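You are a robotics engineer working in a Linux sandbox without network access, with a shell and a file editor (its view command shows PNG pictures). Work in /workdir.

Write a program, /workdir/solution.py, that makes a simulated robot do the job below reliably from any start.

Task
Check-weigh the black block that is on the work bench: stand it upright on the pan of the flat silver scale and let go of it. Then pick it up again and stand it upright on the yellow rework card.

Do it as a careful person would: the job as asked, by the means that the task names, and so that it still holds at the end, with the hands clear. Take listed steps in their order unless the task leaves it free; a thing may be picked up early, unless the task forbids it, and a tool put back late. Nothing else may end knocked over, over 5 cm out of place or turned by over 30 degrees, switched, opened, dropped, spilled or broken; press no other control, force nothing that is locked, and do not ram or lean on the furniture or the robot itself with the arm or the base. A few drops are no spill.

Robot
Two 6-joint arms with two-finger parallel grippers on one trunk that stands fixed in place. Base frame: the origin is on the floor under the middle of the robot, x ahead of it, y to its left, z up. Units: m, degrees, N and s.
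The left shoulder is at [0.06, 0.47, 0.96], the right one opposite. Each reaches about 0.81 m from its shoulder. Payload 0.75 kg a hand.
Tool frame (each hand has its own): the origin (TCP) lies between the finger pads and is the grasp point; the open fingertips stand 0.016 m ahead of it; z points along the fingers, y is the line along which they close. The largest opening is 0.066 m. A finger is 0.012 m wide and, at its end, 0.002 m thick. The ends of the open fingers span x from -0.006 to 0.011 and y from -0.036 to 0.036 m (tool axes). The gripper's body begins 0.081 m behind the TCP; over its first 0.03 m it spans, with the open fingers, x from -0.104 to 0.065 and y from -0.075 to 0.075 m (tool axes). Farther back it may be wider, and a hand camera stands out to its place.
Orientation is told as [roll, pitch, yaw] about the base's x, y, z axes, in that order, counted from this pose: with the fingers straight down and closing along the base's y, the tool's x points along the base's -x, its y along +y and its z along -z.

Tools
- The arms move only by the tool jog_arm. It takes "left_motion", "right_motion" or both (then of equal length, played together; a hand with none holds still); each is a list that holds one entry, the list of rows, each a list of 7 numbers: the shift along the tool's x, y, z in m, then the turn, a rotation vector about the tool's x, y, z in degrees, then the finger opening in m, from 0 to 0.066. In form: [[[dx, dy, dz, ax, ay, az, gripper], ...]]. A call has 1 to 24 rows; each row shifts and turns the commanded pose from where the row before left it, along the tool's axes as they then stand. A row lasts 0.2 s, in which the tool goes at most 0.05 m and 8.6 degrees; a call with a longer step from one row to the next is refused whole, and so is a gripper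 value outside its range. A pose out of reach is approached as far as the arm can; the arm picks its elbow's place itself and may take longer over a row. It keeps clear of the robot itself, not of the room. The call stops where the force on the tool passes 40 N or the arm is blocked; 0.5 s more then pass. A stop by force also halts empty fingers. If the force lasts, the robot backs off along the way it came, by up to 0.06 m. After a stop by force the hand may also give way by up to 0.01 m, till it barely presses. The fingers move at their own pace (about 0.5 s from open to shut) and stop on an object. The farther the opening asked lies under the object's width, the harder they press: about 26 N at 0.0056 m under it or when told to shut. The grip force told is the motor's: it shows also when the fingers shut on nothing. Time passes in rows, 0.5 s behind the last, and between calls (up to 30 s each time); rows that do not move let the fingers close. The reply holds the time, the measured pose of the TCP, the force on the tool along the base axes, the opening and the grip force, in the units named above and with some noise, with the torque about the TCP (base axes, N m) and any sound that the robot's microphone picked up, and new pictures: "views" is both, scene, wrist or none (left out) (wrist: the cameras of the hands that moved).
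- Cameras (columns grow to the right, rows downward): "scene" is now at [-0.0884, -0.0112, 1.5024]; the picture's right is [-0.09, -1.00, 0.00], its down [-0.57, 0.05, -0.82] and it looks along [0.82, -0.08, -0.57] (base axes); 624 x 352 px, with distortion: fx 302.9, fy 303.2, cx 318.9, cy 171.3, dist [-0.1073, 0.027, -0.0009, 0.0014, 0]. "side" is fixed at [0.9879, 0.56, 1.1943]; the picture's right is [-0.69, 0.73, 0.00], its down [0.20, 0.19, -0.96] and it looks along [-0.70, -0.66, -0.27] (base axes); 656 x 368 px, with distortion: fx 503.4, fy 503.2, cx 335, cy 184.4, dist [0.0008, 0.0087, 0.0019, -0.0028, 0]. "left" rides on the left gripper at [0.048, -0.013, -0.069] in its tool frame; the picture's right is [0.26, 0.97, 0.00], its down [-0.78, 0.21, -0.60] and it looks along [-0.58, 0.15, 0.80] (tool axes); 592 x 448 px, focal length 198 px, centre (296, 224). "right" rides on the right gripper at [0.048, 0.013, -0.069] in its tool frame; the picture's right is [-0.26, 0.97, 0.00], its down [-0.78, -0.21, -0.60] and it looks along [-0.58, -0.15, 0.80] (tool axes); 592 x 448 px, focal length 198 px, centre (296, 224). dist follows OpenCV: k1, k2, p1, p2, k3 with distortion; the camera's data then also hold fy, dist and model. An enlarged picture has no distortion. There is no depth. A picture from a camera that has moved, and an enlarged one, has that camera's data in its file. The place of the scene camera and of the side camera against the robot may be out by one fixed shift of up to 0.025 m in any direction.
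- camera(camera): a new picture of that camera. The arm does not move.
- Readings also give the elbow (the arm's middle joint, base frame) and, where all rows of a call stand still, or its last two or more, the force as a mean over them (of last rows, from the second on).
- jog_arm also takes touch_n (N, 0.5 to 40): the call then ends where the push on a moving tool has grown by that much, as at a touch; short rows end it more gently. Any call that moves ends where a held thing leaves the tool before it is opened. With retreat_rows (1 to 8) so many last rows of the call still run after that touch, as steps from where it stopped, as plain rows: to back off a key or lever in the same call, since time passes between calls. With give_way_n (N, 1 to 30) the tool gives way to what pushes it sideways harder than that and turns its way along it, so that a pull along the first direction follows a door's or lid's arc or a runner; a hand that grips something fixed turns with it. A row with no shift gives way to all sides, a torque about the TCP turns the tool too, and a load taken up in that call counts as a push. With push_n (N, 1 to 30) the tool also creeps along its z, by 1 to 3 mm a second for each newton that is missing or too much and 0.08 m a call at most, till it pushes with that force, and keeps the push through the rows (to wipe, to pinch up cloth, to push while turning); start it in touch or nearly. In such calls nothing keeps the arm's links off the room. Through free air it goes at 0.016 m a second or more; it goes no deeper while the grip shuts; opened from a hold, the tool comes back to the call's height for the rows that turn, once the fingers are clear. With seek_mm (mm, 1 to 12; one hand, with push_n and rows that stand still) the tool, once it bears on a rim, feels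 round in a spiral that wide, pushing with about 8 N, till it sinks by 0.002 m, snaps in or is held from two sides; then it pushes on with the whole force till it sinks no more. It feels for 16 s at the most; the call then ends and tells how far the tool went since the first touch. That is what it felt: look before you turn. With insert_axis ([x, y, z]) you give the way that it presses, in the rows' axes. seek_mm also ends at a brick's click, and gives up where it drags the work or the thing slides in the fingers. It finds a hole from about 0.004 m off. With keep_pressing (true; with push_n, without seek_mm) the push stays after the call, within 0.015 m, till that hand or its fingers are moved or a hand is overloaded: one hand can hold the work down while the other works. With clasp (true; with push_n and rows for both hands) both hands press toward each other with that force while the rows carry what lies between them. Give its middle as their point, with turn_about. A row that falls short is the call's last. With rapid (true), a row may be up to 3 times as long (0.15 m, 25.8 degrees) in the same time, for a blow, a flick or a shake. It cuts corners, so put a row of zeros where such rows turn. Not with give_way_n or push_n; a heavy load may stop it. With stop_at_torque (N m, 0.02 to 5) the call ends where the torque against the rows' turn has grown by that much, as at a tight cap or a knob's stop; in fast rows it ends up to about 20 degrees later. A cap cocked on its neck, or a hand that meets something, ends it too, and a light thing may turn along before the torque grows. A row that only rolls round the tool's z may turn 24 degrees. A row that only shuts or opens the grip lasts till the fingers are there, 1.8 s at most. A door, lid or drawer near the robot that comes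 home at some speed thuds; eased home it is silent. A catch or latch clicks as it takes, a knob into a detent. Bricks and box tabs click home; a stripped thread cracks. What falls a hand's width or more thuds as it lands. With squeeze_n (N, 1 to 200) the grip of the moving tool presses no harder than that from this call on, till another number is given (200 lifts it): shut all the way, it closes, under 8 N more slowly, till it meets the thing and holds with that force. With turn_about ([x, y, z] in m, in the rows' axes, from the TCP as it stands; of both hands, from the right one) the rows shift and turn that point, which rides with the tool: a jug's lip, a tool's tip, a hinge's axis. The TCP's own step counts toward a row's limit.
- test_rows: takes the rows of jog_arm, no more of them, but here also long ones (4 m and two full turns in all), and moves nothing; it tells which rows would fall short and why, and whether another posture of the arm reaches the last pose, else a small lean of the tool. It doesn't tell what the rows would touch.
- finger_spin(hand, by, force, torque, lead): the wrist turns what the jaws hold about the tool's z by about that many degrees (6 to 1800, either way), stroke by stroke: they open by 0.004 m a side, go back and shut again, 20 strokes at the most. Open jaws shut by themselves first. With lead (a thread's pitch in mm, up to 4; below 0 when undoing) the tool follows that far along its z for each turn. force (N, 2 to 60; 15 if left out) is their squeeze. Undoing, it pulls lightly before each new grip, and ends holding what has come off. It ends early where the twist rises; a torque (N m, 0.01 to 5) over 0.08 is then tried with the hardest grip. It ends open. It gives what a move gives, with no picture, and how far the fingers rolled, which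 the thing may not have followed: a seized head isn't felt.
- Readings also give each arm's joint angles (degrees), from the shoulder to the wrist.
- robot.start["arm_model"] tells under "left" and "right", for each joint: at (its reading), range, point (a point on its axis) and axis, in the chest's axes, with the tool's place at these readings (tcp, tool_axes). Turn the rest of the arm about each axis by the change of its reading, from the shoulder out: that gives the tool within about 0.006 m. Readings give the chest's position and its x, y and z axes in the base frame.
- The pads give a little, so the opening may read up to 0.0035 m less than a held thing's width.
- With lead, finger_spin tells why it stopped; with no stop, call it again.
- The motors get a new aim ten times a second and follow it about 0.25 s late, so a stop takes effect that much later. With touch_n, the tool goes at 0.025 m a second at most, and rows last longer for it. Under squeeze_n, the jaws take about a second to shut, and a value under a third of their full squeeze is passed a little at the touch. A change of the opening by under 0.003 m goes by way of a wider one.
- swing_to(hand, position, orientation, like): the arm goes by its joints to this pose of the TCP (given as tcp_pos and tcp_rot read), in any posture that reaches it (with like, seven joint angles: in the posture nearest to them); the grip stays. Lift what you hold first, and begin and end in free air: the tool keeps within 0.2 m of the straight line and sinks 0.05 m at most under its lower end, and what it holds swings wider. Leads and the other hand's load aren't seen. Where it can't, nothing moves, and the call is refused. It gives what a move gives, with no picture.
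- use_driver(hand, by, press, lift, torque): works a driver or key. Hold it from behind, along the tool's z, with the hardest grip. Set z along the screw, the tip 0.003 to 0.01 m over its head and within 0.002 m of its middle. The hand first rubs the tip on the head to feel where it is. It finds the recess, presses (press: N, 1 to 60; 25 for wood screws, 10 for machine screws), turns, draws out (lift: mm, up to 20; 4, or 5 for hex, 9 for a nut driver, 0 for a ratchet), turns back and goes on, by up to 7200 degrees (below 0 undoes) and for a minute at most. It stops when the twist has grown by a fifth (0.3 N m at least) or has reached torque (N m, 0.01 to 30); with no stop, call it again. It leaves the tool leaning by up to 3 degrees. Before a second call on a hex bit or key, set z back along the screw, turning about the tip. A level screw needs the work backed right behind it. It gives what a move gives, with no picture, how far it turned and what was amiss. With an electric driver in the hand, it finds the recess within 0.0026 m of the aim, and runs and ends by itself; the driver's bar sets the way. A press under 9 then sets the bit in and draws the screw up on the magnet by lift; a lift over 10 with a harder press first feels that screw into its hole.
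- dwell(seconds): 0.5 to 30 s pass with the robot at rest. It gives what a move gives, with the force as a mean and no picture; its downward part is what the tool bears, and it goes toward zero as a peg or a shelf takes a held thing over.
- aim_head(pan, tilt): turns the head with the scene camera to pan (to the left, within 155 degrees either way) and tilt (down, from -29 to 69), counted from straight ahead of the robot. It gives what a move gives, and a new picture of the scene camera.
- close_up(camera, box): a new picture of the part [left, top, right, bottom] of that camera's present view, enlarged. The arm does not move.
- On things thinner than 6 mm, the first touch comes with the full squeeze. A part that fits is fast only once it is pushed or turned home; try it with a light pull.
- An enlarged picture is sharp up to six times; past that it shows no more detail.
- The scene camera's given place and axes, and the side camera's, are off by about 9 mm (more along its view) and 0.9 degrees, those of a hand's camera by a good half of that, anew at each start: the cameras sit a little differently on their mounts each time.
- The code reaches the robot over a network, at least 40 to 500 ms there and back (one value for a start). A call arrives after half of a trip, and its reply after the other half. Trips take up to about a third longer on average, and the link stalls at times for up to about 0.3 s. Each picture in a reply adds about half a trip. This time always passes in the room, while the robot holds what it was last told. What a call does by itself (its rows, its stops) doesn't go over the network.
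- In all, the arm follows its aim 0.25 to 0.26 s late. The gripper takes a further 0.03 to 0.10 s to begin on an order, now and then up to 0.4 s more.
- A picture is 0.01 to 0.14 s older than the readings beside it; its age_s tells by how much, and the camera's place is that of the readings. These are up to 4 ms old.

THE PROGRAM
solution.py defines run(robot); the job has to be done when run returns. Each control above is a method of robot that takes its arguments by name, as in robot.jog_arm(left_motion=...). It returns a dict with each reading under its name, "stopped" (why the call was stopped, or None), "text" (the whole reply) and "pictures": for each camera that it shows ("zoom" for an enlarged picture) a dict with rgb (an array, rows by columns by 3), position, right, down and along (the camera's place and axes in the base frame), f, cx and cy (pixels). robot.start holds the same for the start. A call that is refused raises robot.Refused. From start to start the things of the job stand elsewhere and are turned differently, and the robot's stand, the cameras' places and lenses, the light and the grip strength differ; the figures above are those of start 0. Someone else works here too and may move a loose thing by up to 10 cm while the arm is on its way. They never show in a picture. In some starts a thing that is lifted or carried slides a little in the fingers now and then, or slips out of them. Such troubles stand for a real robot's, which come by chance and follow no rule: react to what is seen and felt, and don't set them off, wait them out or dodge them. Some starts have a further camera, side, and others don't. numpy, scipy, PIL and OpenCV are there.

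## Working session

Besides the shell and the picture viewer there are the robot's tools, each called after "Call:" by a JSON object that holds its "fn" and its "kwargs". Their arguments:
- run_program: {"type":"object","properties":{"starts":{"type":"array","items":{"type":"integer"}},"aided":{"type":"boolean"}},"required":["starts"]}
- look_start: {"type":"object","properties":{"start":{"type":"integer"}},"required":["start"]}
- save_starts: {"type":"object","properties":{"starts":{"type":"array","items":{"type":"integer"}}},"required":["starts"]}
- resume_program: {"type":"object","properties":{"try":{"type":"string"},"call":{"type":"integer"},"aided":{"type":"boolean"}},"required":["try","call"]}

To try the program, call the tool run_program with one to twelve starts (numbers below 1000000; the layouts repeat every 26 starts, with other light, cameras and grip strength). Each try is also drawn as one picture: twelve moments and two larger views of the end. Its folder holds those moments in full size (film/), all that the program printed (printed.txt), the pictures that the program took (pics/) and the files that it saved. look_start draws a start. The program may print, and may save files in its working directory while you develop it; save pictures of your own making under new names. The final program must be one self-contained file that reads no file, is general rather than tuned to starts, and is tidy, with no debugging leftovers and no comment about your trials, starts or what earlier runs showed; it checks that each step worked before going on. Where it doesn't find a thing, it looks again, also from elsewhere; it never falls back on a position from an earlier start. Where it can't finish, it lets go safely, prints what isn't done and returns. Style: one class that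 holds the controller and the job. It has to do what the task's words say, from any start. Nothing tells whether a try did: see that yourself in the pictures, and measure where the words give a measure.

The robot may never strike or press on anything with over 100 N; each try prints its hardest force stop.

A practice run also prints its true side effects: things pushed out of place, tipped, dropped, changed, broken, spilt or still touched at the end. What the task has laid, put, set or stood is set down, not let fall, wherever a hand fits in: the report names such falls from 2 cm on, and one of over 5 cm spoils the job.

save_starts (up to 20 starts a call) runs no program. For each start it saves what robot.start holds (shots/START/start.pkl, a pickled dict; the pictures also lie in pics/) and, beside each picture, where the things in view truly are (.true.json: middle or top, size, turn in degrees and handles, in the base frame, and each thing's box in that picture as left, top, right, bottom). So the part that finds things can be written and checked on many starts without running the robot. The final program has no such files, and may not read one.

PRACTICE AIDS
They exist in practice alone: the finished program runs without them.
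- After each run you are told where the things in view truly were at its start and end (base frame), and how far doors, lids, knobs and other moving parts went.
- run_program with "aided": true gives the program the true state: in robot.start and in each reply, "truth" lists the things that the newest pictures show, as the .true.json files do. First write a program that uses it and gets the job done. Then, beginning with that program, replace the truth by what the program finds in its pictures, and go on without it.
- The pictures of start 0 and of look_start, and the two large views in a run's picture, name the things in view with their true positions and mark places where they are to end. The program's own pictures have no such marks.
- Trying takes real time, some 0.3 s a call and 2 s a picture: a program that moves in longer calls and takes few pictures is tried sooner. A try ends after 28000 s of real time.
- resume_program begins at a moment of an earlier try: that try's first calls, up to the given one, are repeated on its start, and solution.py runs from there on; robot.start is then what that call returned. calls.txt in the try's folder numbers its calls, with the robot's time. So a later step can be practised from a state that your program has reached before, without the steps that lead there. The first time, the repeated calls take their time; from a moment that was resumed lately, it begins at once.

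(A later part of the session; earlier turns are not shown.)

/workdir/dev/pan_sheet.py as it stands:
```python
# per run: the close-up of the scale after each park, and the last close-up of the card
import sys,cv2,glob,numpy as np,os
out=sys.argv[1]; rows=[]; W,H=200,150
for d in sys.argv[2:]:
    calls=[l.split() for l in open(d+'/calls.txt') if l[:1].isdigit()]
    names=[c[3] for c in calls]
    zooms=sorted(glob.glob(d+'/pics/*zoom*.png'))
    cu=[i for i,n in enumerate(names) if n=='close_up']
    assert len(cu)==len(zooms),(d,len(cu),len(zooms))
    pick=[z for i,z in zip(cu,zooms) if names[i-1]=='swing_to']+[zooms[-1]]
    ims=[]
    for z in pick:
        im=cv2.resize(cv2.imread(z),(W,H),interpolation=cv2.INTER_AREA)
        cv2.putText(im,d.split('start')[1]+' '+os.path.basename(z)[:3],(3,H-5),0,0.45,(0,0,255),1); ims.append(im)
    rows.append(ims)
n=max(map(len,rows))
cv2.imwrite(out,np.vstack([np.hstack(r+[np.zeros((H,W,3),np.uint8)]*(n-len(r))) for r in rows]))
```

View /tmp/a.png

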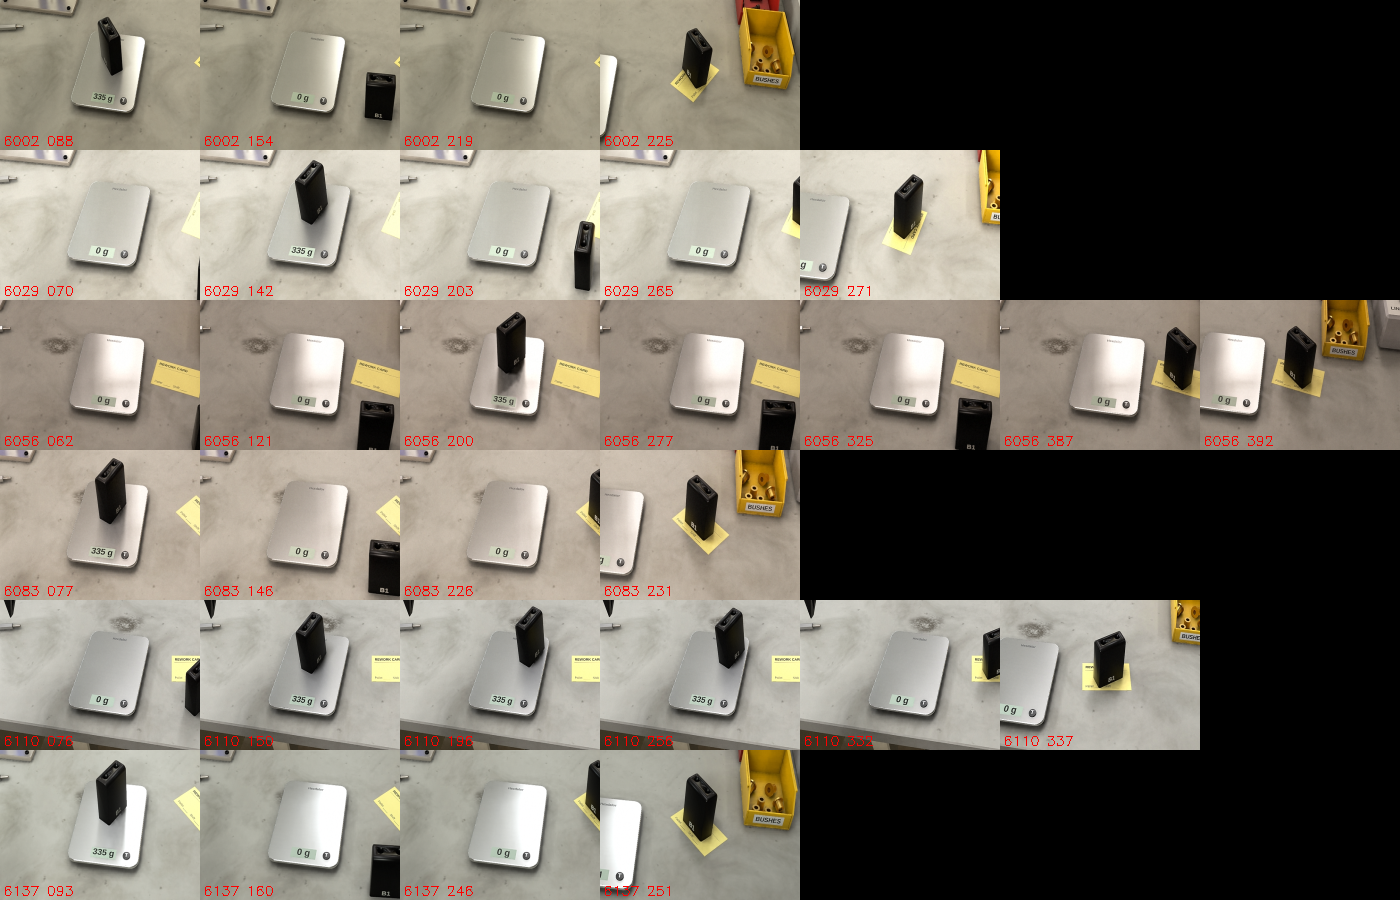

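View /tmp/b.png

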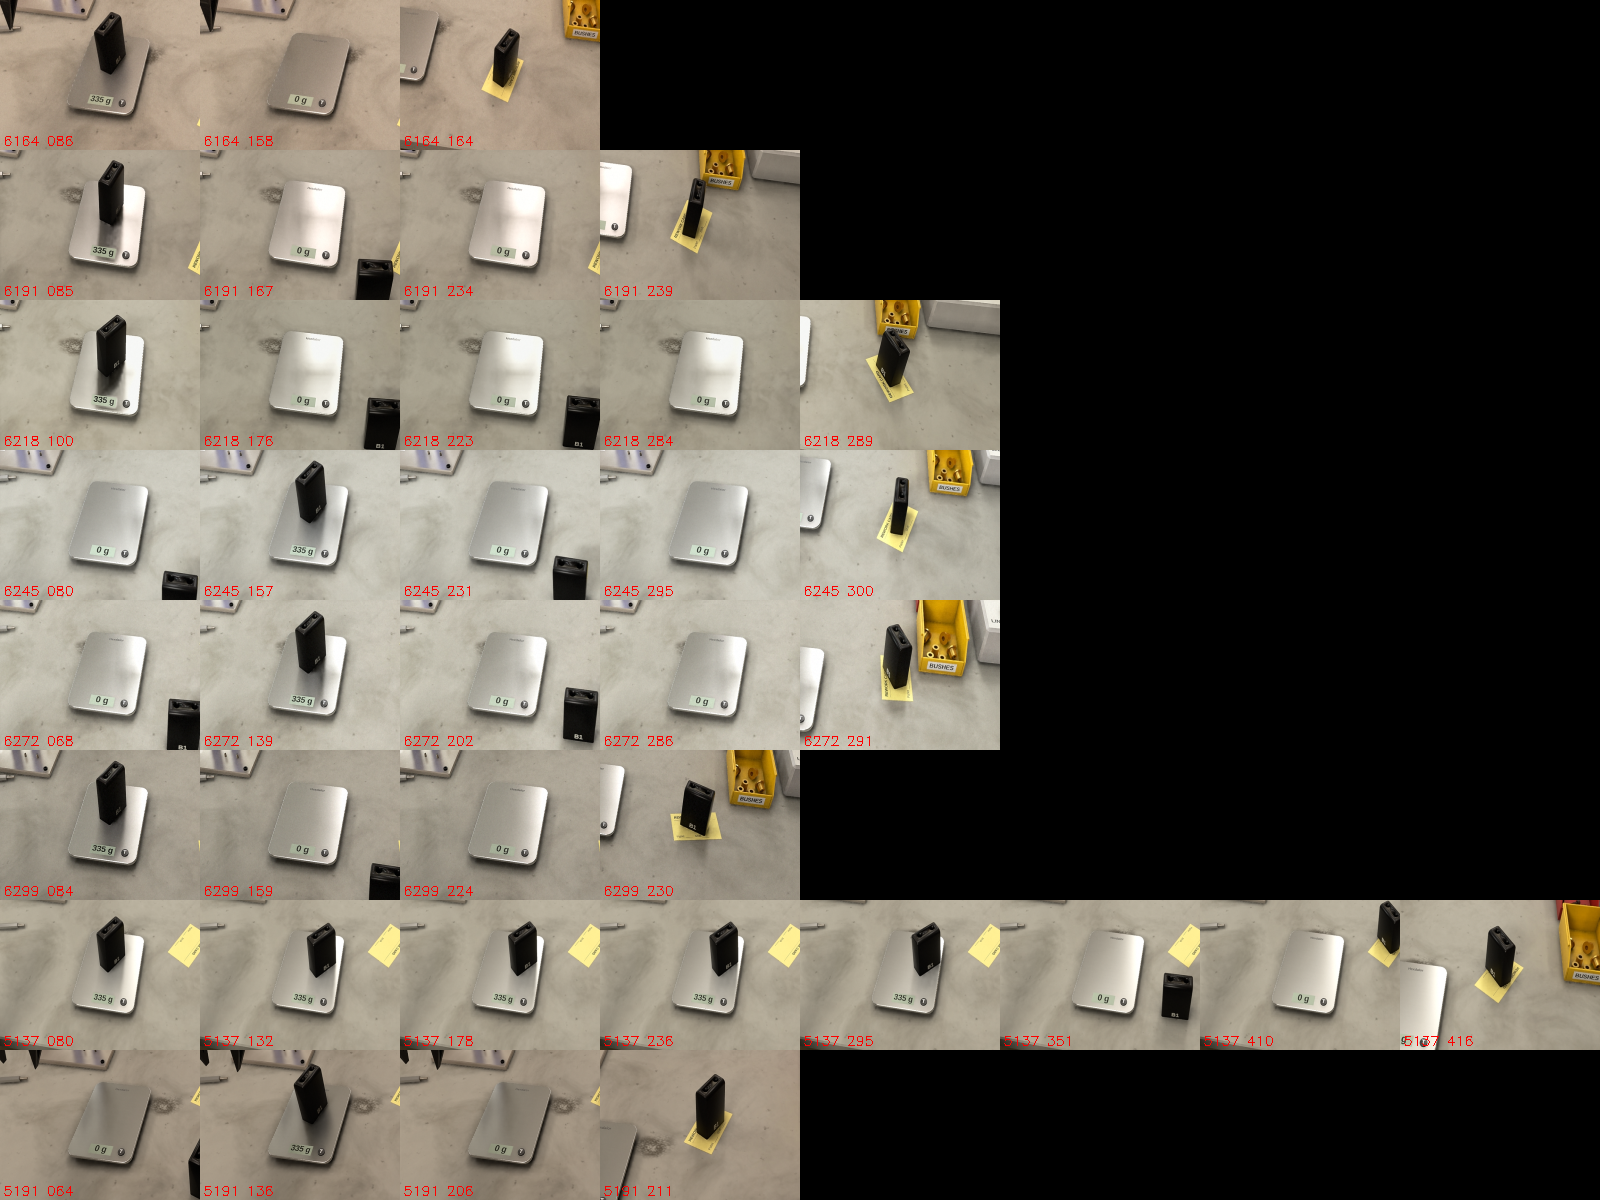

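Call:
{"fn": "run_program", "kwargs": {"starts": [7002,7029,7056,7083,7110,7137,7164,7191,7218,7245,7272,7299]}}

```text
start 7002: the program ran to its end; ended at 338 s after 250 calls; force stops 0; side effects: none; picture: runs/031_start7002/film.png
truly, at the start (base frame, m): black block middle [0.312, -0.071, 0.898], turned 39.0 degrees; parts scale pan top [0.498, 0.082, 0.868], turned -90.0 degrees; rework card middle [0.591, -0.095, 0.85], turned 65.0 degrees; parts scale tare button middle [0.394, 0.027, 0.869], slid to -0.0 (shut 0.0, open 0.002); pivot bush middle [0.602, -0.242, 0.863], turned -90.0 degrees; pivot bush middle [0.598, -0.272, 0.863], turned -70.0 degrees; parts scale middle [0.48, 0.082, 0.859], turned -90.0 degrees; pivot bush middle [0.628, -0.258, 0.863], turned -50.0 degrees; pivot bush middle [0.627, -0.303, 0.864], turned -76.0 degrees; parts bin middle [0.66, -0.27, 0.885], turned -90.0 degrees; pivot bush middle [0.672, -0.235, 0.864], turned -131.0 degrees; pivot bush middle [0.674, -0.29, 0.864], turned 34.0 degrees; line start button middle [0.675, -0.425, 0.943], slid to -0.0 (shut 0.0, open 0.004); stop button middle [0.675, -0.52, 0.943], slid to -0.0 (shut 0.0, open 0.004)
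truly, at the end (base frame, m): black block middle [0.602, -0.093, 0.898], turned 52.0 degrees; parts scale pan top [0.498, 0.082, 0.868], turned -90.0 degrees; rework card middle [0.591, -0.095, 0.85], turned 65.0 degrees; plug gauge middle [0.576, 0.437, 0.856], turned -78.0 degrees; line start button middle [0.675, -0.425, 0.943], slid to -0.0 (shut 0.0, open 0.004); stop button middle [0.675, -0.52, 0.943], slid to -0.0 (shut 0.0, open 0.004); oil cup middle [0.56, -0.67, 0.885], turned -90.0 degrees; pivot bush middle [0.598, -0.272, 0.863], turned -70.0 degrees; pivot bush middle [0.627, -0.303, 0.864], turned -76.0 degrees; reset button middle [0.675, -0.615, 0.943], slid to -0.0 (shut 0.0, open 0.004); pivot bush middle [0.602, -0.242, 0.863], turned -90.0 degrees; pivot bush middle [0.628, -0.258, 0.863], turned -50.0 degrees; parts bin middle [0.66, -0.27, 0.885], turned -90.0 degrees; pivot bush middle [0.674, -0.29, 0.864], turned 34.0 degrees; far belt button middle [0.765, -0.425, 0.943], slid to -0.0 (shut 0.0, open 0.004); near belt button middle [0.765, -0.52, 0.943], slid to -0.0 (shut 0.0, open 0.004)
truly, parts that move: parts scale tare button slides from 0 (shut) to 2 (open) mm: -0 at the start, -0 to -0 on the way, -0 at the end; line start button slides from 0 (shut) to 4 (open) mm: -0 at the start, -0 to -0 on the way, -0 at the end; stop button slides from 0 (shut) to 4 (open) mm: -0 at the start, -0 to -0 on the way, -0 at the end; reset button slides from 0 (shut) to 4 (open) mm: -0 at the start, -0 to -0 on the way, -0 at the end; far belt button slides from 0 (shut) to 4 (open) mm: -0 at the start, -0 to -0 on the way, -0 at the end; near belt button slides from 0 (shut) to 4 (open) mm: -0 at the start, -0 to -0 on the way, -0 at the end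; emergency stop button slides from 0 (shut) to 7 (open) mm: 0 at the start, 0 to 0 on the way, 0 at the end
Done: the block was stood on the scale and now stands on the rework card.

start 7029: the program ran to its end; ended at 230 s after 177 calls; force stops 0; side effects: none; picture: runs/031_start7029/film.png
truly, at the start (base frame, m): black block middle [0.337, 0.057, 0.898], turned 166.0 degrees; parts scale pan top [0.548, 0.355, 0.868], turned -90.0 degrees; rework card middle [0.483, 0.076, 0.85], turned -14.0 degrees; parts scale tare button middle [0.444, 0.3, 0.869], slid to -0.0 (shut 0.0, open 0.002); parts scale middle [0.53, 0.355, 0.859], turned -90.0 degrees
truly, at the end (base frame, m): black block middle [0.49, 0.071, 0.898], turned 165.0 degrees; parts scale pan top [0.548, 0.355, 0.868], turned -90.0 degrees; rework card middle [0.483, 0.076, 0.85], turned -14.0 degrees; parts scale tare button middle [0.444, 0.3, 0.869], slid to -0.0 (shut 0.0, open 0.002); parts scale middle [0.53, 0.355, 0.859], turned -90.0 degrees; oil cup middle [0.61, -0.62, 0.885], turned -90.0 degrees; stop button middle [0.725, -0.47, 0.943], slid to -0.0 (shut 0.0, open 0.004); line start button middle [0.725, -0.375, 0.943], slid to -0.0 (shut 0.0, open 0.004); reset button middle [0.725, -0.565, 0.943], slid to -0.0 (shut 0.0, open 0.004); emergency stop button middle [0.725, -0.662, 0.965], slid to 0.0 (shut 0.0, open 0.007); pivot bush middle [0.677, -0.253, 0.864], turned -76.0 degrees; plug gauge middle [0.626, 0.71, 0.856], turned -78.0 degrees
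truly, parts that move: parts scale tare button slides from 0 (shut) to 2 (open) mm: -0 at the start, -0 to -0 on the way, -0 at the end; stop button slides from 0 (shut) to 4 (open) mm: -0 at the start, -0 to -0 on the way, -0 at the end; line start button slides from 0 (shut) to 4 (open) mm: -0 at the start, -0 to -0 on the way, -0 at the end; reset button slides from 0 (shut) to 4 (open) mm: -0 at the start, -0 to -0 on the way, -0 at the end; emergency stop button slides from 0 (shut) to 7 (open) mm: 0 at the start, 0 to 0 on the way, 0 at the end
the block has slid in the left hand
Done: the block was stood on the scale and now stands on the rework card.

start 7056: the program ran to its end; ended at 220 s after 214 calls; force stops 0; side effects: none; picture: runs/031_start7056/film.png
truly, at the start (base frame, m): black block middle [0.342, 0.009, 0.898], turned 8.0 degrees; parts scale pan top [0.548, 0.152, 0.868], turned -90.0 degrees; rework card middle [0.446, -0.134, 0.85], turned 177.0 degrees; parts scale tare button middle [0.444, 0.097, 0.869], slid to -0.0 (shut 0.0, open 0.002); parts scale middle [0.53, 0.152, 0.859], turned -90.0 degrees; pivot bush middle [0.678, -0.208, 0.863], turned -50.0 degrees; pivot bush middle [0.677, -0.253, 0.864], turned -76.0 degrees; parts bin middle [0.71, -0.22, 0.885], turned -90.0 degrees; pivot bush middle [0.722, -0.184, 0.864], turned -131.0 degrees; pivot bush middle [0.724, -0.239, 0.864], turned 34.0 degrees
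truly, at the end (base frame, m): black block middle [0.45, -0.13, 0.898], turned -179.0 degrees; parts scale pan top [0.548, 0.152, 0.868], turned -90.0 degrees; rework card middle [0.446, -0.134, 0.85], turned 177.0 degrees; plug gauge middle [0.626, 0.507, 0.856], turned -78.0 degrees; oil cup middle [0.61, -0.62, 0.885], turned -90.0 degrees; stop button middle [0.725, -0.47, 0.943], slid to -0.0 (shut 0.0, open 0.004); line start button middle [0.725, -0.375, 0.943], slid to -0.0 (shut 0.0, open 0.004); reset button middle [0.725, -0.565, 0.943], slid to -0.0 (shut 0.0, open 0.004); parts scale middle [0.53, 0.152, 0.859], turned -90.0 degrees; parts scale tare button middle [0.444, 0.097, 0.869], slid to -0.0 (shut 0.0, open 0.002); pivot bush middle [0.648, -0.222, 0.863], turned -70.0 degrees; emergency stop button middle [0.725, -0.662, 0.965], slid to 0.0 (shut 0.0, open 0.007); pivot bush middle [0.677, -0.253, 0.864], turned -76.0 degrees
truly, parts that move: parts scale tare button slides from 0 (shut) to 2 (open) mm: -0 at the start, -0 to -0 on the way, -0 at the end; line start button slides from 0 (shut) to 4 (open) mm: -0 at the start, -0 to -0 on the way, -0 at the end; reset button slides from 0 (shut) to 4 (open) mm: -0 at the start, -0 to -0 on the way, -0 at the end; emergency stop button slides from 0 (shut) to 7 (open) mm: 0 at the start, 0 to 0 on the way, 0 at the end; stop button slides from 0 (shut) to 4 (open) mm: -0 at the start, -0 to -0 on the way, -0 at the end; far belt button slides from 0 (shut) to 4 (open) mm: -0 at the start, -0 to -0 on the way, -0 at the end
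Done: the block was stood on the scale and now stands on the rework card.

start 7083: the program ran to its end; ended at 279 s after 270 calls; force stops 0; side effects: none; picture: runs/031_start7083/film.png
truly, at the start (base frame, m): black block middle [0.414, -0.198, 0.898], turned 39.0 degrees; parts scale pan top [0.549, 0.08, 0.868], turned -90.0 degrees; rework card middle [0.58, -0.19, 0.85], turned -155.0 degrees; parts scale tare button middle [0.445, 0.025, 0.869], slid to -0.0 (shut 0.0, open 0.002); parts scale middle [0.531, 0.08, 0.859], turned -90.0 degrees; pivot bush middle [0.602, -0.342, 0.863], turned -90.0 degrees; pivot bush middle [0.598, -0.372, 0.863], turned -70.0 degrees; pivot bush middle [0.628, -0.358, 0.863], turned -50.0 degrees; pivot bush middle [0.627, -0.403, 0.864], turned -76.0 degrees; pivot bush middle [0.672, -0.334, 0.864], turned -131.0 degrees; parts bin middle [0.66, -0.37, 0.885], turned -90.0 degrees; pivot bush middle [0.674, -0.389, 0.864], turned 34.0 degrees
truly, at the end (base frame, m): black block middle [0.589, -0.187, 0.898], turned 24.0 degrees; parts scale pan top [0.549, 0.08, 0.868], turned -90.0 degrees; rework card middle [0.58, -0.19, 0.85], turned -155.0 degrees; pivot bush middle [0.598, -0.372, 0.863], turned -70.0 degrees; pivot bush middle [0.602, -0.342, 0.863], turned -90.0 degrees; line start button middle [0.675, -0.525, 0.943], slid to -0.0 (shut 0.0, open 0.004); pivot bush middle [0.627, -0.403, 0.864], turned -76.0 degrees; plug gauge middle [0.627, 0.435, 0.856], turned -78.0 degrees; pivot bush middle [0.628, -0.358, 0.863], turned -50.0 degrees; stop button middle [0.675, -0.62, 0.943], slid to -0.0 (shut 0.0, open 0.004); parts bin middle [0.66, -0.37, 0.885], turned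 -90.0 degrees; pivot bush middle [0.674, -0.389, 0.864], turned 34.0 degrees; pivot bush middle [0.672, -0.334, 0.864], turned -131.0 degrees; oil cup middle [0.56, -0.77, 0.885], turned -90.0 degrees; far belt button middle [0.765, -0.525, 0.943], slid to -0.0 (shut 0.0, open 0.004); reset button middle [0.675, -0.715, 0.943], slid to -0.0 (shut 0.0, open 0.004)
truly, parts that move: parts scale tare button slides from 0 (shut) to 2 (open) mm: -0 at the start, -0 to -0 on the way, -0 at the end; stop button slides from 0 (shut) to 4 (open) mm: -0 at the start, -0 to -0 on the way, -0 at the end; far belt button slides from 0 (shut) to 4 (open) mm: -0 at the start, -0 to -0 on the way, -0 at the end; reset button slides from 0 (shut) to 4 (open) mm: -0 at the start, -0 to -0 on the way, -0 at the end; line start button slides from 0 (shut) to 4 (open) mm: -0 at the start, -0 to -0 on the way, -0 at the end
Done: the block was stood on the scale and now stands on the rework card.

start 7110: the program ran to its end; ended at 216 s after 187 calls; force stops 0; side effects: none; picture: runs/031_start7110/film.png
truly, at the start (base frame, m): black block middle [0.326, 0.119, 0.898], turned -122.0 degrees; parts scale pan top [0.548, 0.218, 0.868], turned -90.0 degrees; rework card middle [0.493, -0.099, 0.85], turned 43.0 degrees; parts scale tare button middle [0.444, 0.163, 0.869], slid to -0.0 (shut 0.0, open 0.002); parts scale middle [0.53, 0.218, 0.859], turned -90.0 degrees
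truly, at the end (base frame, m): black block middle [0.502, -0.096, 0.898], turned 44.0 degrees; parts scale pan top [0.548, 0.218, 0.868], turned -90.0 degrees; rework card middle [0.493, -0.099, 0.85], turned 43.0 degrees; parts scale middle [0.53, 0.218, 0.859], turned -90.0 degrees; parts scale tare button middle [0.444, 0.163, 0.869], slid to -0.0 (shut 0.0, open 0.002); plug gauge middle [0.626, 0.573, 0.856], turned -78.0 degrees; line start button middle [0.725, -0.425, 0.943], slid to -0.0 (shut 0.0, open 0.004); oil cup middle [0.61, -0.67, 0.885], turned -90.0 degrees; stop button middle [0.725, -0.52, 0.943], slid to -0.0 (shut 0.0, open 0.004); pivot bush middle [0.648, -0.272, 0.863], turned -70.0 degrees; pivot bush middle [0.677, -0.303, 0.864], turned -76.0 degrees; pivot bush middle [0.652, -0.242, 0.863], turned -90.0 degrees; reset button middle [0.725, -0.615, 0.943], slid to -0.0 (shut 0.0, open 0.004); pivot bush middle [0.678, -0.258, 0.863], turned -50.0 degrees
truly, parts that move: parts scale tare button slides from 0 (shut) to 2 (open) mm: -0 at the start, -0 to -0 on the way, -0 at the end; line start button slides from 0 (shut) to 4 (open) mm: -0 at the start, -0 to -0 on the way, -0 at the end; stop button slides from 0 (shut) to 4 (open) mm: -0 at the start, -0 to -0 on the way, -0 at the end; reset button slides from 0 (shut) to 4 (open) mm: -0 at the start, -0 to -0 on the way, -0 at the end
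Done: the block was stood on the scale and now stands on the rework card.

start 7137: the program ran to its end; ended at 223 s after 227 calls; force stops 0; side effects: none; picture: runs/031_start7137/film.png
truly, at the start (base frame, m): black block middle [0.459, -0.083, 0.898], turned -69.0 degrees; parts scale pan top [0.586, 0.13, 0.868], turned -90.0 degrees; rework card middle [0.645, -0.091, 0.85], turned 29.0 degrees; parts scale tare button middle [0.482, 0.075, 0.869], slid to -0.0 (shut 0.0, open 0.002); parts scale middle [0.568, 0.13, 0.859], turned -90.0 degrees; pivot bush middle [0.678, -0.308, 0.863], turned -50.0 degrees; pivot bush middle [0.677, -0.353, 0.864], turned -76.0 degrees
truly, at the end (base frame, m): black block middle [0.635, -0.085, 0.898], turned -148.0 degrees; parts scale pan top [0.586, 0.13, 0.868], turned -90.0 degrees; rework card middle [0.645, -0.091, 0.85], turned 29.0 degrees; pivot bush middle [0.648, -0.322, 0.863], turned -70.0 degrees; line start button middle [0.725, -0.475, 0.943], slid to -0.0 (shut 0.0, open 0.004); plug gauge middle [0.664, 0.485, 0.856], turned -78.0 degrees; pivot bush middle [0.677, -0.353, 0.864], turned -76.0 degrees; pivot bush middle [0.652, -0.292, 0.863], turned -90.0 degrees; stop button middle [0.725, -0.57, 0.943], slid to -0.0 (shut 0.0, open 0.004); pivot bush middle [0.678, -0.308, 0.863], turned -50.0 degrees; oil cup middle [0.61, -0.72, 0.885], turned -90.0 degrees; parts bin middle [0.71, -0.32, 0.885], turned -90.0 degrees; pivot bush middle [0.724, -0.339, 0.864], turned 34.0 degrees; reset button middle [0.725, -0.665, 0.943], slid to -0.0 (shut 0.0, open 0.004)
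truly, parts that move: parts scale tare button slides from 0 (shut) to 2 (open) mm: -0 at the start, -0 to -0 on the way, -0 at the end; line start button slides from 0 (shut) to 4 (open) mm: -0 at the start, -0 to -0 on the way, -0 at the end; stop button slides from 0 (shut) to 4 (open) mm: -0 at the start, -0 to -0 on the way, -0 at the end; reset button slides from 0 (shut) to 4 (open) mm: -0 at the start, -0 to -0 on the way, -0 at the end; far belt button slides from 0 (shut) to 4 (open) mm: -0 at the start, -0 to -0 on the way, -0 at the end
Done: the block was stood on the scale and now stands on the rework card.

start 7164: the program ran to its end; ended at 206 s after 197 calls; force stops 0; side effects: none; picture: runs/031_start7164/film.png
truly, at the start (base frame, m): black block middle [0.348, -0.054, 0.898], turned -45.0 degrees; parts scale pan top [0.548, 0.187, 0.868], turned -90.0 degrees; rework card middle [0.501, -0.138, 0.85], turned -93.0 degrees; parts scale tare button middle [0.444, 0.132, 0.869], slid to -0.0 (shut 0.0, open 0.002); parts scale middle [0.53, 0.187, 0.859], turned -90.0 degrees; pivot bush middle [0.652, -0.192, 0.863], turned -90.0 degrees; pivot bush middle [0.678, -0.208, 0.863], turned -50.0 degrees; pivot bush middle [0.677, -0.253, 0.864], turned -76.0 degrees; parts bin middle [0.71, -0.22, 0.885], turned -90.0 degrees; pivot bush middle [0.722, -0.184, 0.864], turned -131.0 degrees; pivot bush middle [0.724, -0.239, 0.864], turned 34.0 degrees
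truly, at the end (base frame, m): black block middle [0.505, -0.133, 0.898], turned -100.0 degrees; parts scale pan top [0.548, 0.187, 0.868], turned -90.0 degrees; rework card middle [0.501, -0.138, 0.85], turned -93.0 degrees; oil cup middle [0.61, -0.62, 0.885], turned -90.0 degrees; plug gauge middle [0.626, 0.542, 0.856], turned -78.0 degrees; stop button middle [0.725, -0.47, 0.943], slid to -0.0 (shut 0.0, open 0.004); parts scale middle [0.53, 0.187, 0.859], turned -90.0 degrees; line start button middle [0.725, -0.375, 0.943], slid to -0.0 (shut 0.0, open 0.004); parts scale tare button middle [0.444, 0.132, 0.869], slid to -0.0 (shut 0.0, open 0.002); reset button middle [0.725, -0.565, 0.943], slid to -0.0 (shut 0.0, open 0.004); pivot bush middle [0.648, -0.222, 0.863], turned -70.0 degrees; emergency stop button middle [0.725, -0.662, 0.965], slid to 0.0 (shut 0.0, open 0.007); pivot bush middle [0.677, -0.253, 0.864], turned -76.0 degrees
truly, parts that move: parts scale tare button slides from 0 (shut) to 2 (open) mm: -0 at the start, -0 to -0 on the way, -0 at the end; stop button slides from 0 (shut) to 4 (open) mm: -0 at the start, -0 to -0 on the way, -0 at the end; line start button slides from 0 (shut) to 4 (open) mm: -0 at the start, -0 to -0 on the way, -0 at the end; reset button slides from 0 (shut) to 4 (open) mm: -0 at the start, -0 to -0 on the way, -0 at the end; emergency stop button slides from 0 (shut) to 7 (open) mm: 0 at the start, 0 to 0 on the way, 0 at the end; far belt button slides from 0 (shut) to 4 (open) mm: -0 at the start, -0 to -0 on the way, -0 at the end
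Done: the block was stood on the scale and now stands on the rework card.

start 7191: the program ran to its end; ended at 253 s after 187 calls; force stops 0; side effects: none; picture: runs/031_start7191/film.png
truly, at the start (base frame, m): black block middle [0.255, 0.137, 0.898], turned -94.0 degrees; parts scale pan top [0.458, 0.18, 0.868], turned -90.0 degrees; rework card middle [0.562, -0.043, 0.85], turned 149.0 degrees; parts scale tare button middle [0.354, 0.125, 0.869], slid to -0.0 (shut 0.0, open 0.002); parts scale middle [0.44, 0.18, 0.859], turned -90.0 degrees; pivot bush middle [0.602, -0.242, 0.863], turned -90.0 degrees; pivot bush middle [0.598, -0.272, 0.863], turned -70.0 degrees; pivot bush middle [0.628, -0.258, 0.863], turned -50.0 degrees; pivot bush middle [0.627, -0.303, 0.864], turned -76.0 degrees; parts bin middle [0.66, -0.27, 0.885], turned -90.0 degrees; plug gauge middle [0.536, 0.535, 0.856], turned -78.0 degrees; pivot bush middle [0.674, -0.29, 0.864], turned 34.0 degrees
truly, at the end (base frame, m): black block middle [0.567, -0.04, 0.898], turned -141.0 degrees; parts scale pan top [0.458, 0.18, 0.868], turned -90.0 degrees; rework card middle [0.562, -0.043, 0.85], turned 149.0 degrees; plug gauge middle [0.536, 0.535, 0.856], turned -78.0 degrees; line start button middle [0.675, -0.425, 0.943], slid to -0.0 (shut 0.0, open 0.004); stop button middle [0.675, -0.52, 0.943], slid to -0.0 (shut 0.0, open 0.004); oil cup middle [0.56, -0.67, 0.885], turned -90.0 degrees; parts scale middle [0.44, 0.18, 0.859], turned -90.0 degrees; pivot bush middle [0.598, -0.272, 0.863], turned -70.0 degrees; pivot bush middle [0.627, -0.303, 0.864], turned -76.0 degrees; reset button middle [0.675, -0.615, 0.943], slid to -0.0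 (shut 0.0, open 0.004); pivot bush middle [0.602, -0.242, 0.863], turned -90.0 degrees; parts scale tare button middle [0.354, 0.125, 0.869], slid to -0.0 (shut 0.0, open 0.002); pivot bush middle [0.628, -0.258, 0.863], turned -50.0 degrees; parts bin middle [0.66, -0.27, 0.885], turned -90.0 degrees; pivot bush middle [0.674, -0.29, 0.864], turned 34.0 degrees
truly, parts that move: parts scale tare button slides from 0 (shut) to 2 (open) mm: -0 at the start, -0 to -0 on the way, -0 at the end; stop button slides from 0 (shut) to 4 (open) mm: -0 at the start, -0 to -0 on the way, -0 at the end; reset button slides from 0 (shut) to 4 (open) mm: -0 at the start, -0 to -0 on the way, -0 at the end; emergency stop button slides from 0 (shut) to 7 (open) mm: 0 at the start, 0 to 0 on the way, 0 at the end; line start button slides from 0 (shut) to 4 (open) mm: -0 at the start, -0 to -0 on the way, -0 at the end; far belt button slides from 0 (shut) to 4 (open) mm: -0 at the start, -0 to -0 on the way, -0 at the end
Done: the block was stood on the scale and now stands on the rework card.

start 7218: the program ran to its end; ended at 421 s after 383 calls; force stops 0; side effects: none; picture: runs/031_start7218/film.png
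truly, at the start (base frame, m): black block middle [0.318, -0.112, 0.898], turned 61.0 degrees; parts scale pan top [0.548, 0.082, 0.868], turned -90.0 degrees; rework card middle [0.49, -0.096, 0.85], turned -85.0 degrees; parts scale tare button middle [0.444, 0.027, 0.869], slid to -0.0 (shut 0.0, open 0.002); parts scale middle [0.53, 0.082, 0.859], turned -90.0 degrees; pivot bush middle [0.678, -0.258, 0.863], turned -50.0 degrees; pivot bush middle [0.677, -0.303, 0.864], turned -76.0 degrees; parts bin middle [0.71, -0.27, 0.885], turned -90.0 degrees; pivot bush middle [0.722, -0.234, 0.864], turned -131.0 degrees
truly, at the end (base frame, m): black block middle [0.492, -0.091, 0.898], turned 79.0 degrees; parts scale pan top [0.548, 0.082, 0.868], turned -90.0 degrees; rework card middle [0.49, -0.096, 0.85], turned -85.0 degrees; plug gauge middle [0.626, 0.437, 0.856], turned -78.0 degrees; line start button middle [0.725, -0.425, 0.943], slid to -0.0 (shut 0.0, open 0.004); oil cup middle [0.61, -0.67, 0.885], turned -90.0 degrees; stop button middle [0.725, -0.52, 0.943], slid to -0.0 (shut 0.0, open 0.004); pivot bush middle [0.648, -0.272, 0.863], turned -70.0 degrees; pivot bush middle [0.677, -0.303, 0.864], turned -76.0 degrees; pivot bush middle [0.652, -0.242, 0.863], turned -90.0 degrees; reset button middle [0.725, -0.615, 0.943], slid to -0.0 (shut 0.0, open 0.004); pivot bush middle [0.678, -0.258, 0.863], turned -50.0 degrees
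truly, parts that move: parts scale tare button slides from 0 (shut) to 2 (open) mm: -0 at the start, -0 to -0 on the way, -0 at the end; line start button slides from 0 (shut) to 4 (open) mm: -0 at the start, -0 to -0 on the way, -0 at the end; reset button slides from 0 (shut) to 4 (open) mm: -0 at the start, -0 to -0 on the way, -0 at the end; stop button slides from 0 (shut) to 4 (open) mm: -0 at the start, -0 to -0 on the way, -0 at the end
the block has slid in the left hand
the block has slid in the left hand
the block has slid in the right hand
Done: the block was stood on the scale and now stands on the rework card.

start 7245: the program ran to its end; ended at 135 s after 144 calls; force stops 0; side effects: none; picture: runs/031_start7245/film.png
truly, at the start (base frame, m): black block middle [0.349, 0.059, 0.898], turned 162.0 degrees; parts scale pan top [0.498, 0.358, 0.868], turned -90.0 degrees; rework card middle [0.624, 0.102, 0.85], turned -18.0 degrees; parts scale tare button middle [0.394, 0.303, 0.869], slid to -0.0 (shut 0.0, open 0.002); parts scale middle [0.48, 0.358, 0.859], turned -90.0 degrees; pivot bush middle [0.628, -0.208, 0.863], turned -50.0 degrees; pivot bush middle [0.627, -0.253, 0.864], turned -76.0 degrees
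truly, at the end (base frame, m): black block middle [0.629, 0.098, 0.898], turned 148.0 degrees; parts scale pan top [0.498, 0.358, 0.868], turned -90.0 degrees; rework card middle [0.624, 0.102, 0.85], turned -18.0 degrees; parts scale tare button middle [0.394, 0.303, 0.869], slid to -0.0 (shut 0.0, open 0.002); parts scale middle [0.48, 0.358, 0.859], turned -90.0 degrees; oil cup middle [0.56, -0.62, 0.885], turned -90.0 degrees; stop button middle [0.675, -0.47, 0.943], slid to -0.0 (shut 0.0, open 0.004); line start button middle [0.675, -0.375, 0.943], slid to -0.0 (shut 0.0, open 0.004); reset button middle [0.675, -0.565, 0.943], slid to -0.0 (shut 0.0, open 0.004); emergency stop button middle [0.675, -0.662, 0.965], slid to 0.0 (shut 0.0, open 0.007); pivot bush middle [0.627, -0.253, 0.864], turned -76.0 degrees; plug gauge middle [0.576, 0.713, 0.856], turned -78.0 degrees; near belt button middle [0.765, -0.47, 0.943], slid to -0.0 (shut 0.0, open 0.004); pivot bush middle [0.628, -0.208, 0.863], turned -50.0 degrees; far belt button middle [0.765, -0.375, 0.943], slid to -0.0 (shut 0.0, open 0.004); pivot bush middle [0.674, -0.24, 0.864], turned 34.0 degrees
truly, parts that move: parts scale tare button slides from 0 (shut) to 2 (open) mm: -0 at the start, -0 to -0 on the way, -0 at the end; stop button slides from 0 (shut) to 4 (open) mm: -0 at the start, -0 to -0 on the way, -0 at the end; line start button slides from 0 (shut) to 4 (open) mm: -0 at the start, -0 to -0 on the way, -0 at the end; reset button slides from 0 (shut) to 4 (open) mm: -0 at the start, -0 to -0 on the way, -0 at the end; emergency stop button slides from 0 (shut) to 7 (open) mm: 0 at the start, 0 to 0 on the way, 0 at the end; near belt button slides from 0 (shut) to 4 (open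) mm: -0 at the start, -0 to -0 on the way, -0 at the end; far belt button slides from 0 (shut) to 4 (open) mm: -0 at the start, -0 to -0 on the way, -0 at the end
Done: the block was stood on the scale and now stands on the rework card.

start 7272: the program ran to its end; ended at 163 s after 129 calls; force stops 0; side effects: none; picture: runs/031_start7272/film.png
truly, at the start (base frame, m): black block middle [0.307, 0.169, 0.898], turned -100.0 degrees; parts scale pan top [0.498, 0.305, 0.868], turned -90.0 degrees; rework card middle [0.499, 0.117, 0.85], turned 138.0 degrees; parts scale middle [0.48, 0.305, 0.859], turned -90.0 degrees; parts scale tare button middle [0.394, 0.25, 0.869], slid to -0.0 (shut 0.0, open 0.002); plug gauge middle [0.576, 0.66, 0.856], turned -78.0 degrees
truly, at the end (base frame, m): black block middle [0.504, 0.113, 0.898], turned 141.0 degrees; parts scale pan top [0.498, 0.305, 0.868], turned -90.0 degrees; rework card middle [0.499, 0.117, 0.85], turned 138.0 degrees; parts scale middle [0.48, 0.305, 0.859], turned -90.0 degrees; parts scale tare button middle [0.394, 0.25, 0.869], slid to -0.0 (shut 0.0, open 0.002); line start button middle [0.675, -0.425, 0.943], slid to -0.0 (shut 0.0, open 0.004); stop button middle [0.675, -0.52, 0.943], slid to -0.0 (shut 0.0, open 0.004); oil cup middle [0.56, -0.67, 0.885], turned -90.0 degrees; reset button middle [0.675, -0.615, 0.943], slid to -0.0 (shut 0.0, open 0.004); pivot bush middle [0.627, -0.303, 0.864], turned -76.0 degrees; plug gauge middle [0.576, 0.66, 0.856], turned -78.0 degrees; pivot bush middle [0.628, -0.258, 0.863], turned -50.0 degrees; parts bin middle [0.66, -0.27, 0.885], turned -90.0 degrees; pivot bush middle [0.674, -0.289, 0.864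], turned 34.0 degrees; emergency stop button middle [0.675, -0.712, 0.965], slid to 0.0 (shut 0.0, open 0.007); far belt button middle [0.765, -0.425, 0.943], slid to -0.0 (shut 0.0, open 0.004)
truly, parts that move: parts scale tare button slides from 0 (shut) to 2 (open) mm: -0 at the start, -0 to -0 on the way, -0 at the end; line start button slides from 0 (shut) to 4 (open) mm: -0 at the start, -0 to -0 on the way, -0 at the end; stop button slides from 0 (shut) to 4 (open) mm: -0 at the start, -0 to -0 on the way, -0 at the end; reset button slides from 0 (shut) to 4 (open) mm: -0 at the start, -0 to -0 on the way, -0 at the end; emergency stop button slides from 0 (shut) to 7 (open) mm: 0 at the start, 0 to 0 on the way, 0 at the end; far belt button slides from 0 (shut) to 4 (open) mm: -0 at the start, -0 to -0 on the way, -0 at the end; near belt button slides from 0 (shut) to 4 (open) mm: -0 at the start, -0 to -0 on the way, -0 at the end
Done: the block was stood on the scale and now stands on the rework card.

start 7299: the program ran to its end; ended at 204 s after 190 calls; force stops 0; side effects: none; picture: runs/031_start7299/film.png
truly, at the start (base frame, m): black block middle [0.354, -0.054, 0.898], turned 166.0 degrees; parts scale pan top [0.498, 0.19, 0.868], turned -90.0 degrees; rework card middle [0.567, -0.126, 0.85], turned -154.0 degrees; parts scale tare button middle [0.394, 0.135, 0.869], slid to -0.0 (shut 0.0, open 0.002); parts scale middle [0.48, 0.19, 0.859], turned -90.0 degrees; pivot bush middle [0.602, -0.342, 0.863], turned -90.0 degrees; pivot bush middle [0.628, -0.358, 0.863], turned -50.0 degrees; pivot bush middle [0.627, -0.403, 0.864], turned -76.0 degrees; parts bin middle [0.66, -0.37, 0.885],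 turned -90.0 degrees
truly, at the end (base frame, m): black block middle [0.572, -0.121, 0.898], turned 30.0 degrees; parts scale pan top [0.498, 0.19, 0.868], turned -90.0 degrees; rework card middle [0.567, -0.126, 0.85], turned -154.0 degrees; plug gauge middle [0.576, 0.545, 0.856], turned -78.0 degrees; pivot bush middle [0.598, -0.372, 0.863], turned -70.0 degrees; pivot bush middle [0.602, -0.342, 0.863], turned -90.0 degrees; line start button middle [0.675, -0.525, 0.943], slid to -0.0 (shut 0.0, open 0.004); pivot bush middle [0.627, -0.403, 0.864], turned -76.0 degrees; pivot bush middle [0.628, -0.358, 0.863], turned -50.0 degrees; parts scale middle [0.48, 0.19, 0.859], turned -90.0 degrees; stop button middle [0.675, -0.62, 0.943], slid to -0.0 (shut 0.0, open 0.004); parts bin middle [0.66, -0.37, 0.885], turned -90.0 degrees; parts scale tare button middle [0.394, 0.135, 0.869], slid to -0.0 (shut 0.0, open 0.002); pivot bush middle [0.674, -0.389, 0.864], turned 34.0 degrees; pivot bush middle [0.672, -0.334, 0.864], turned -131.0 degrees; oil cup middle [0.56, -0.77, 0.885], turned -90.0 degrees
truly, parts that move: parts scale tare button slides from 0 (shut) to 2 (open) mm: -0 at the start, -0 to -0 on the way, -0 at the end; line start button slides from 0 (shut) to 4 (open) mm: -0 at the start, -0 to -0 on the way, -0 at the end; stop button slides from 0 (shut) to 4 (open) mm: -0 at the start, -0 to -0 on the way, -0 at the end; reset button slides from 0 (shut) to 4 (open) mm: -0 at the start, -0 to -0 on the way, -0 at the end; far belt button slides from 0 (shut) to 4 (open) mm: -0 at the start, -0 to -0 on the way, -0 at the end
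Done: the block was stood on the scale and now stands on the rework card.
```

```bash
cd /workdir && python3 dev/pan_sheet.py /tmp/a.png $(ls -d runs/031_* | head -6) && python3 dev/pan_sheet.py /tmp/b.png $(ls -d runs/031_* | tail -6)
```

```text
(no output)
```

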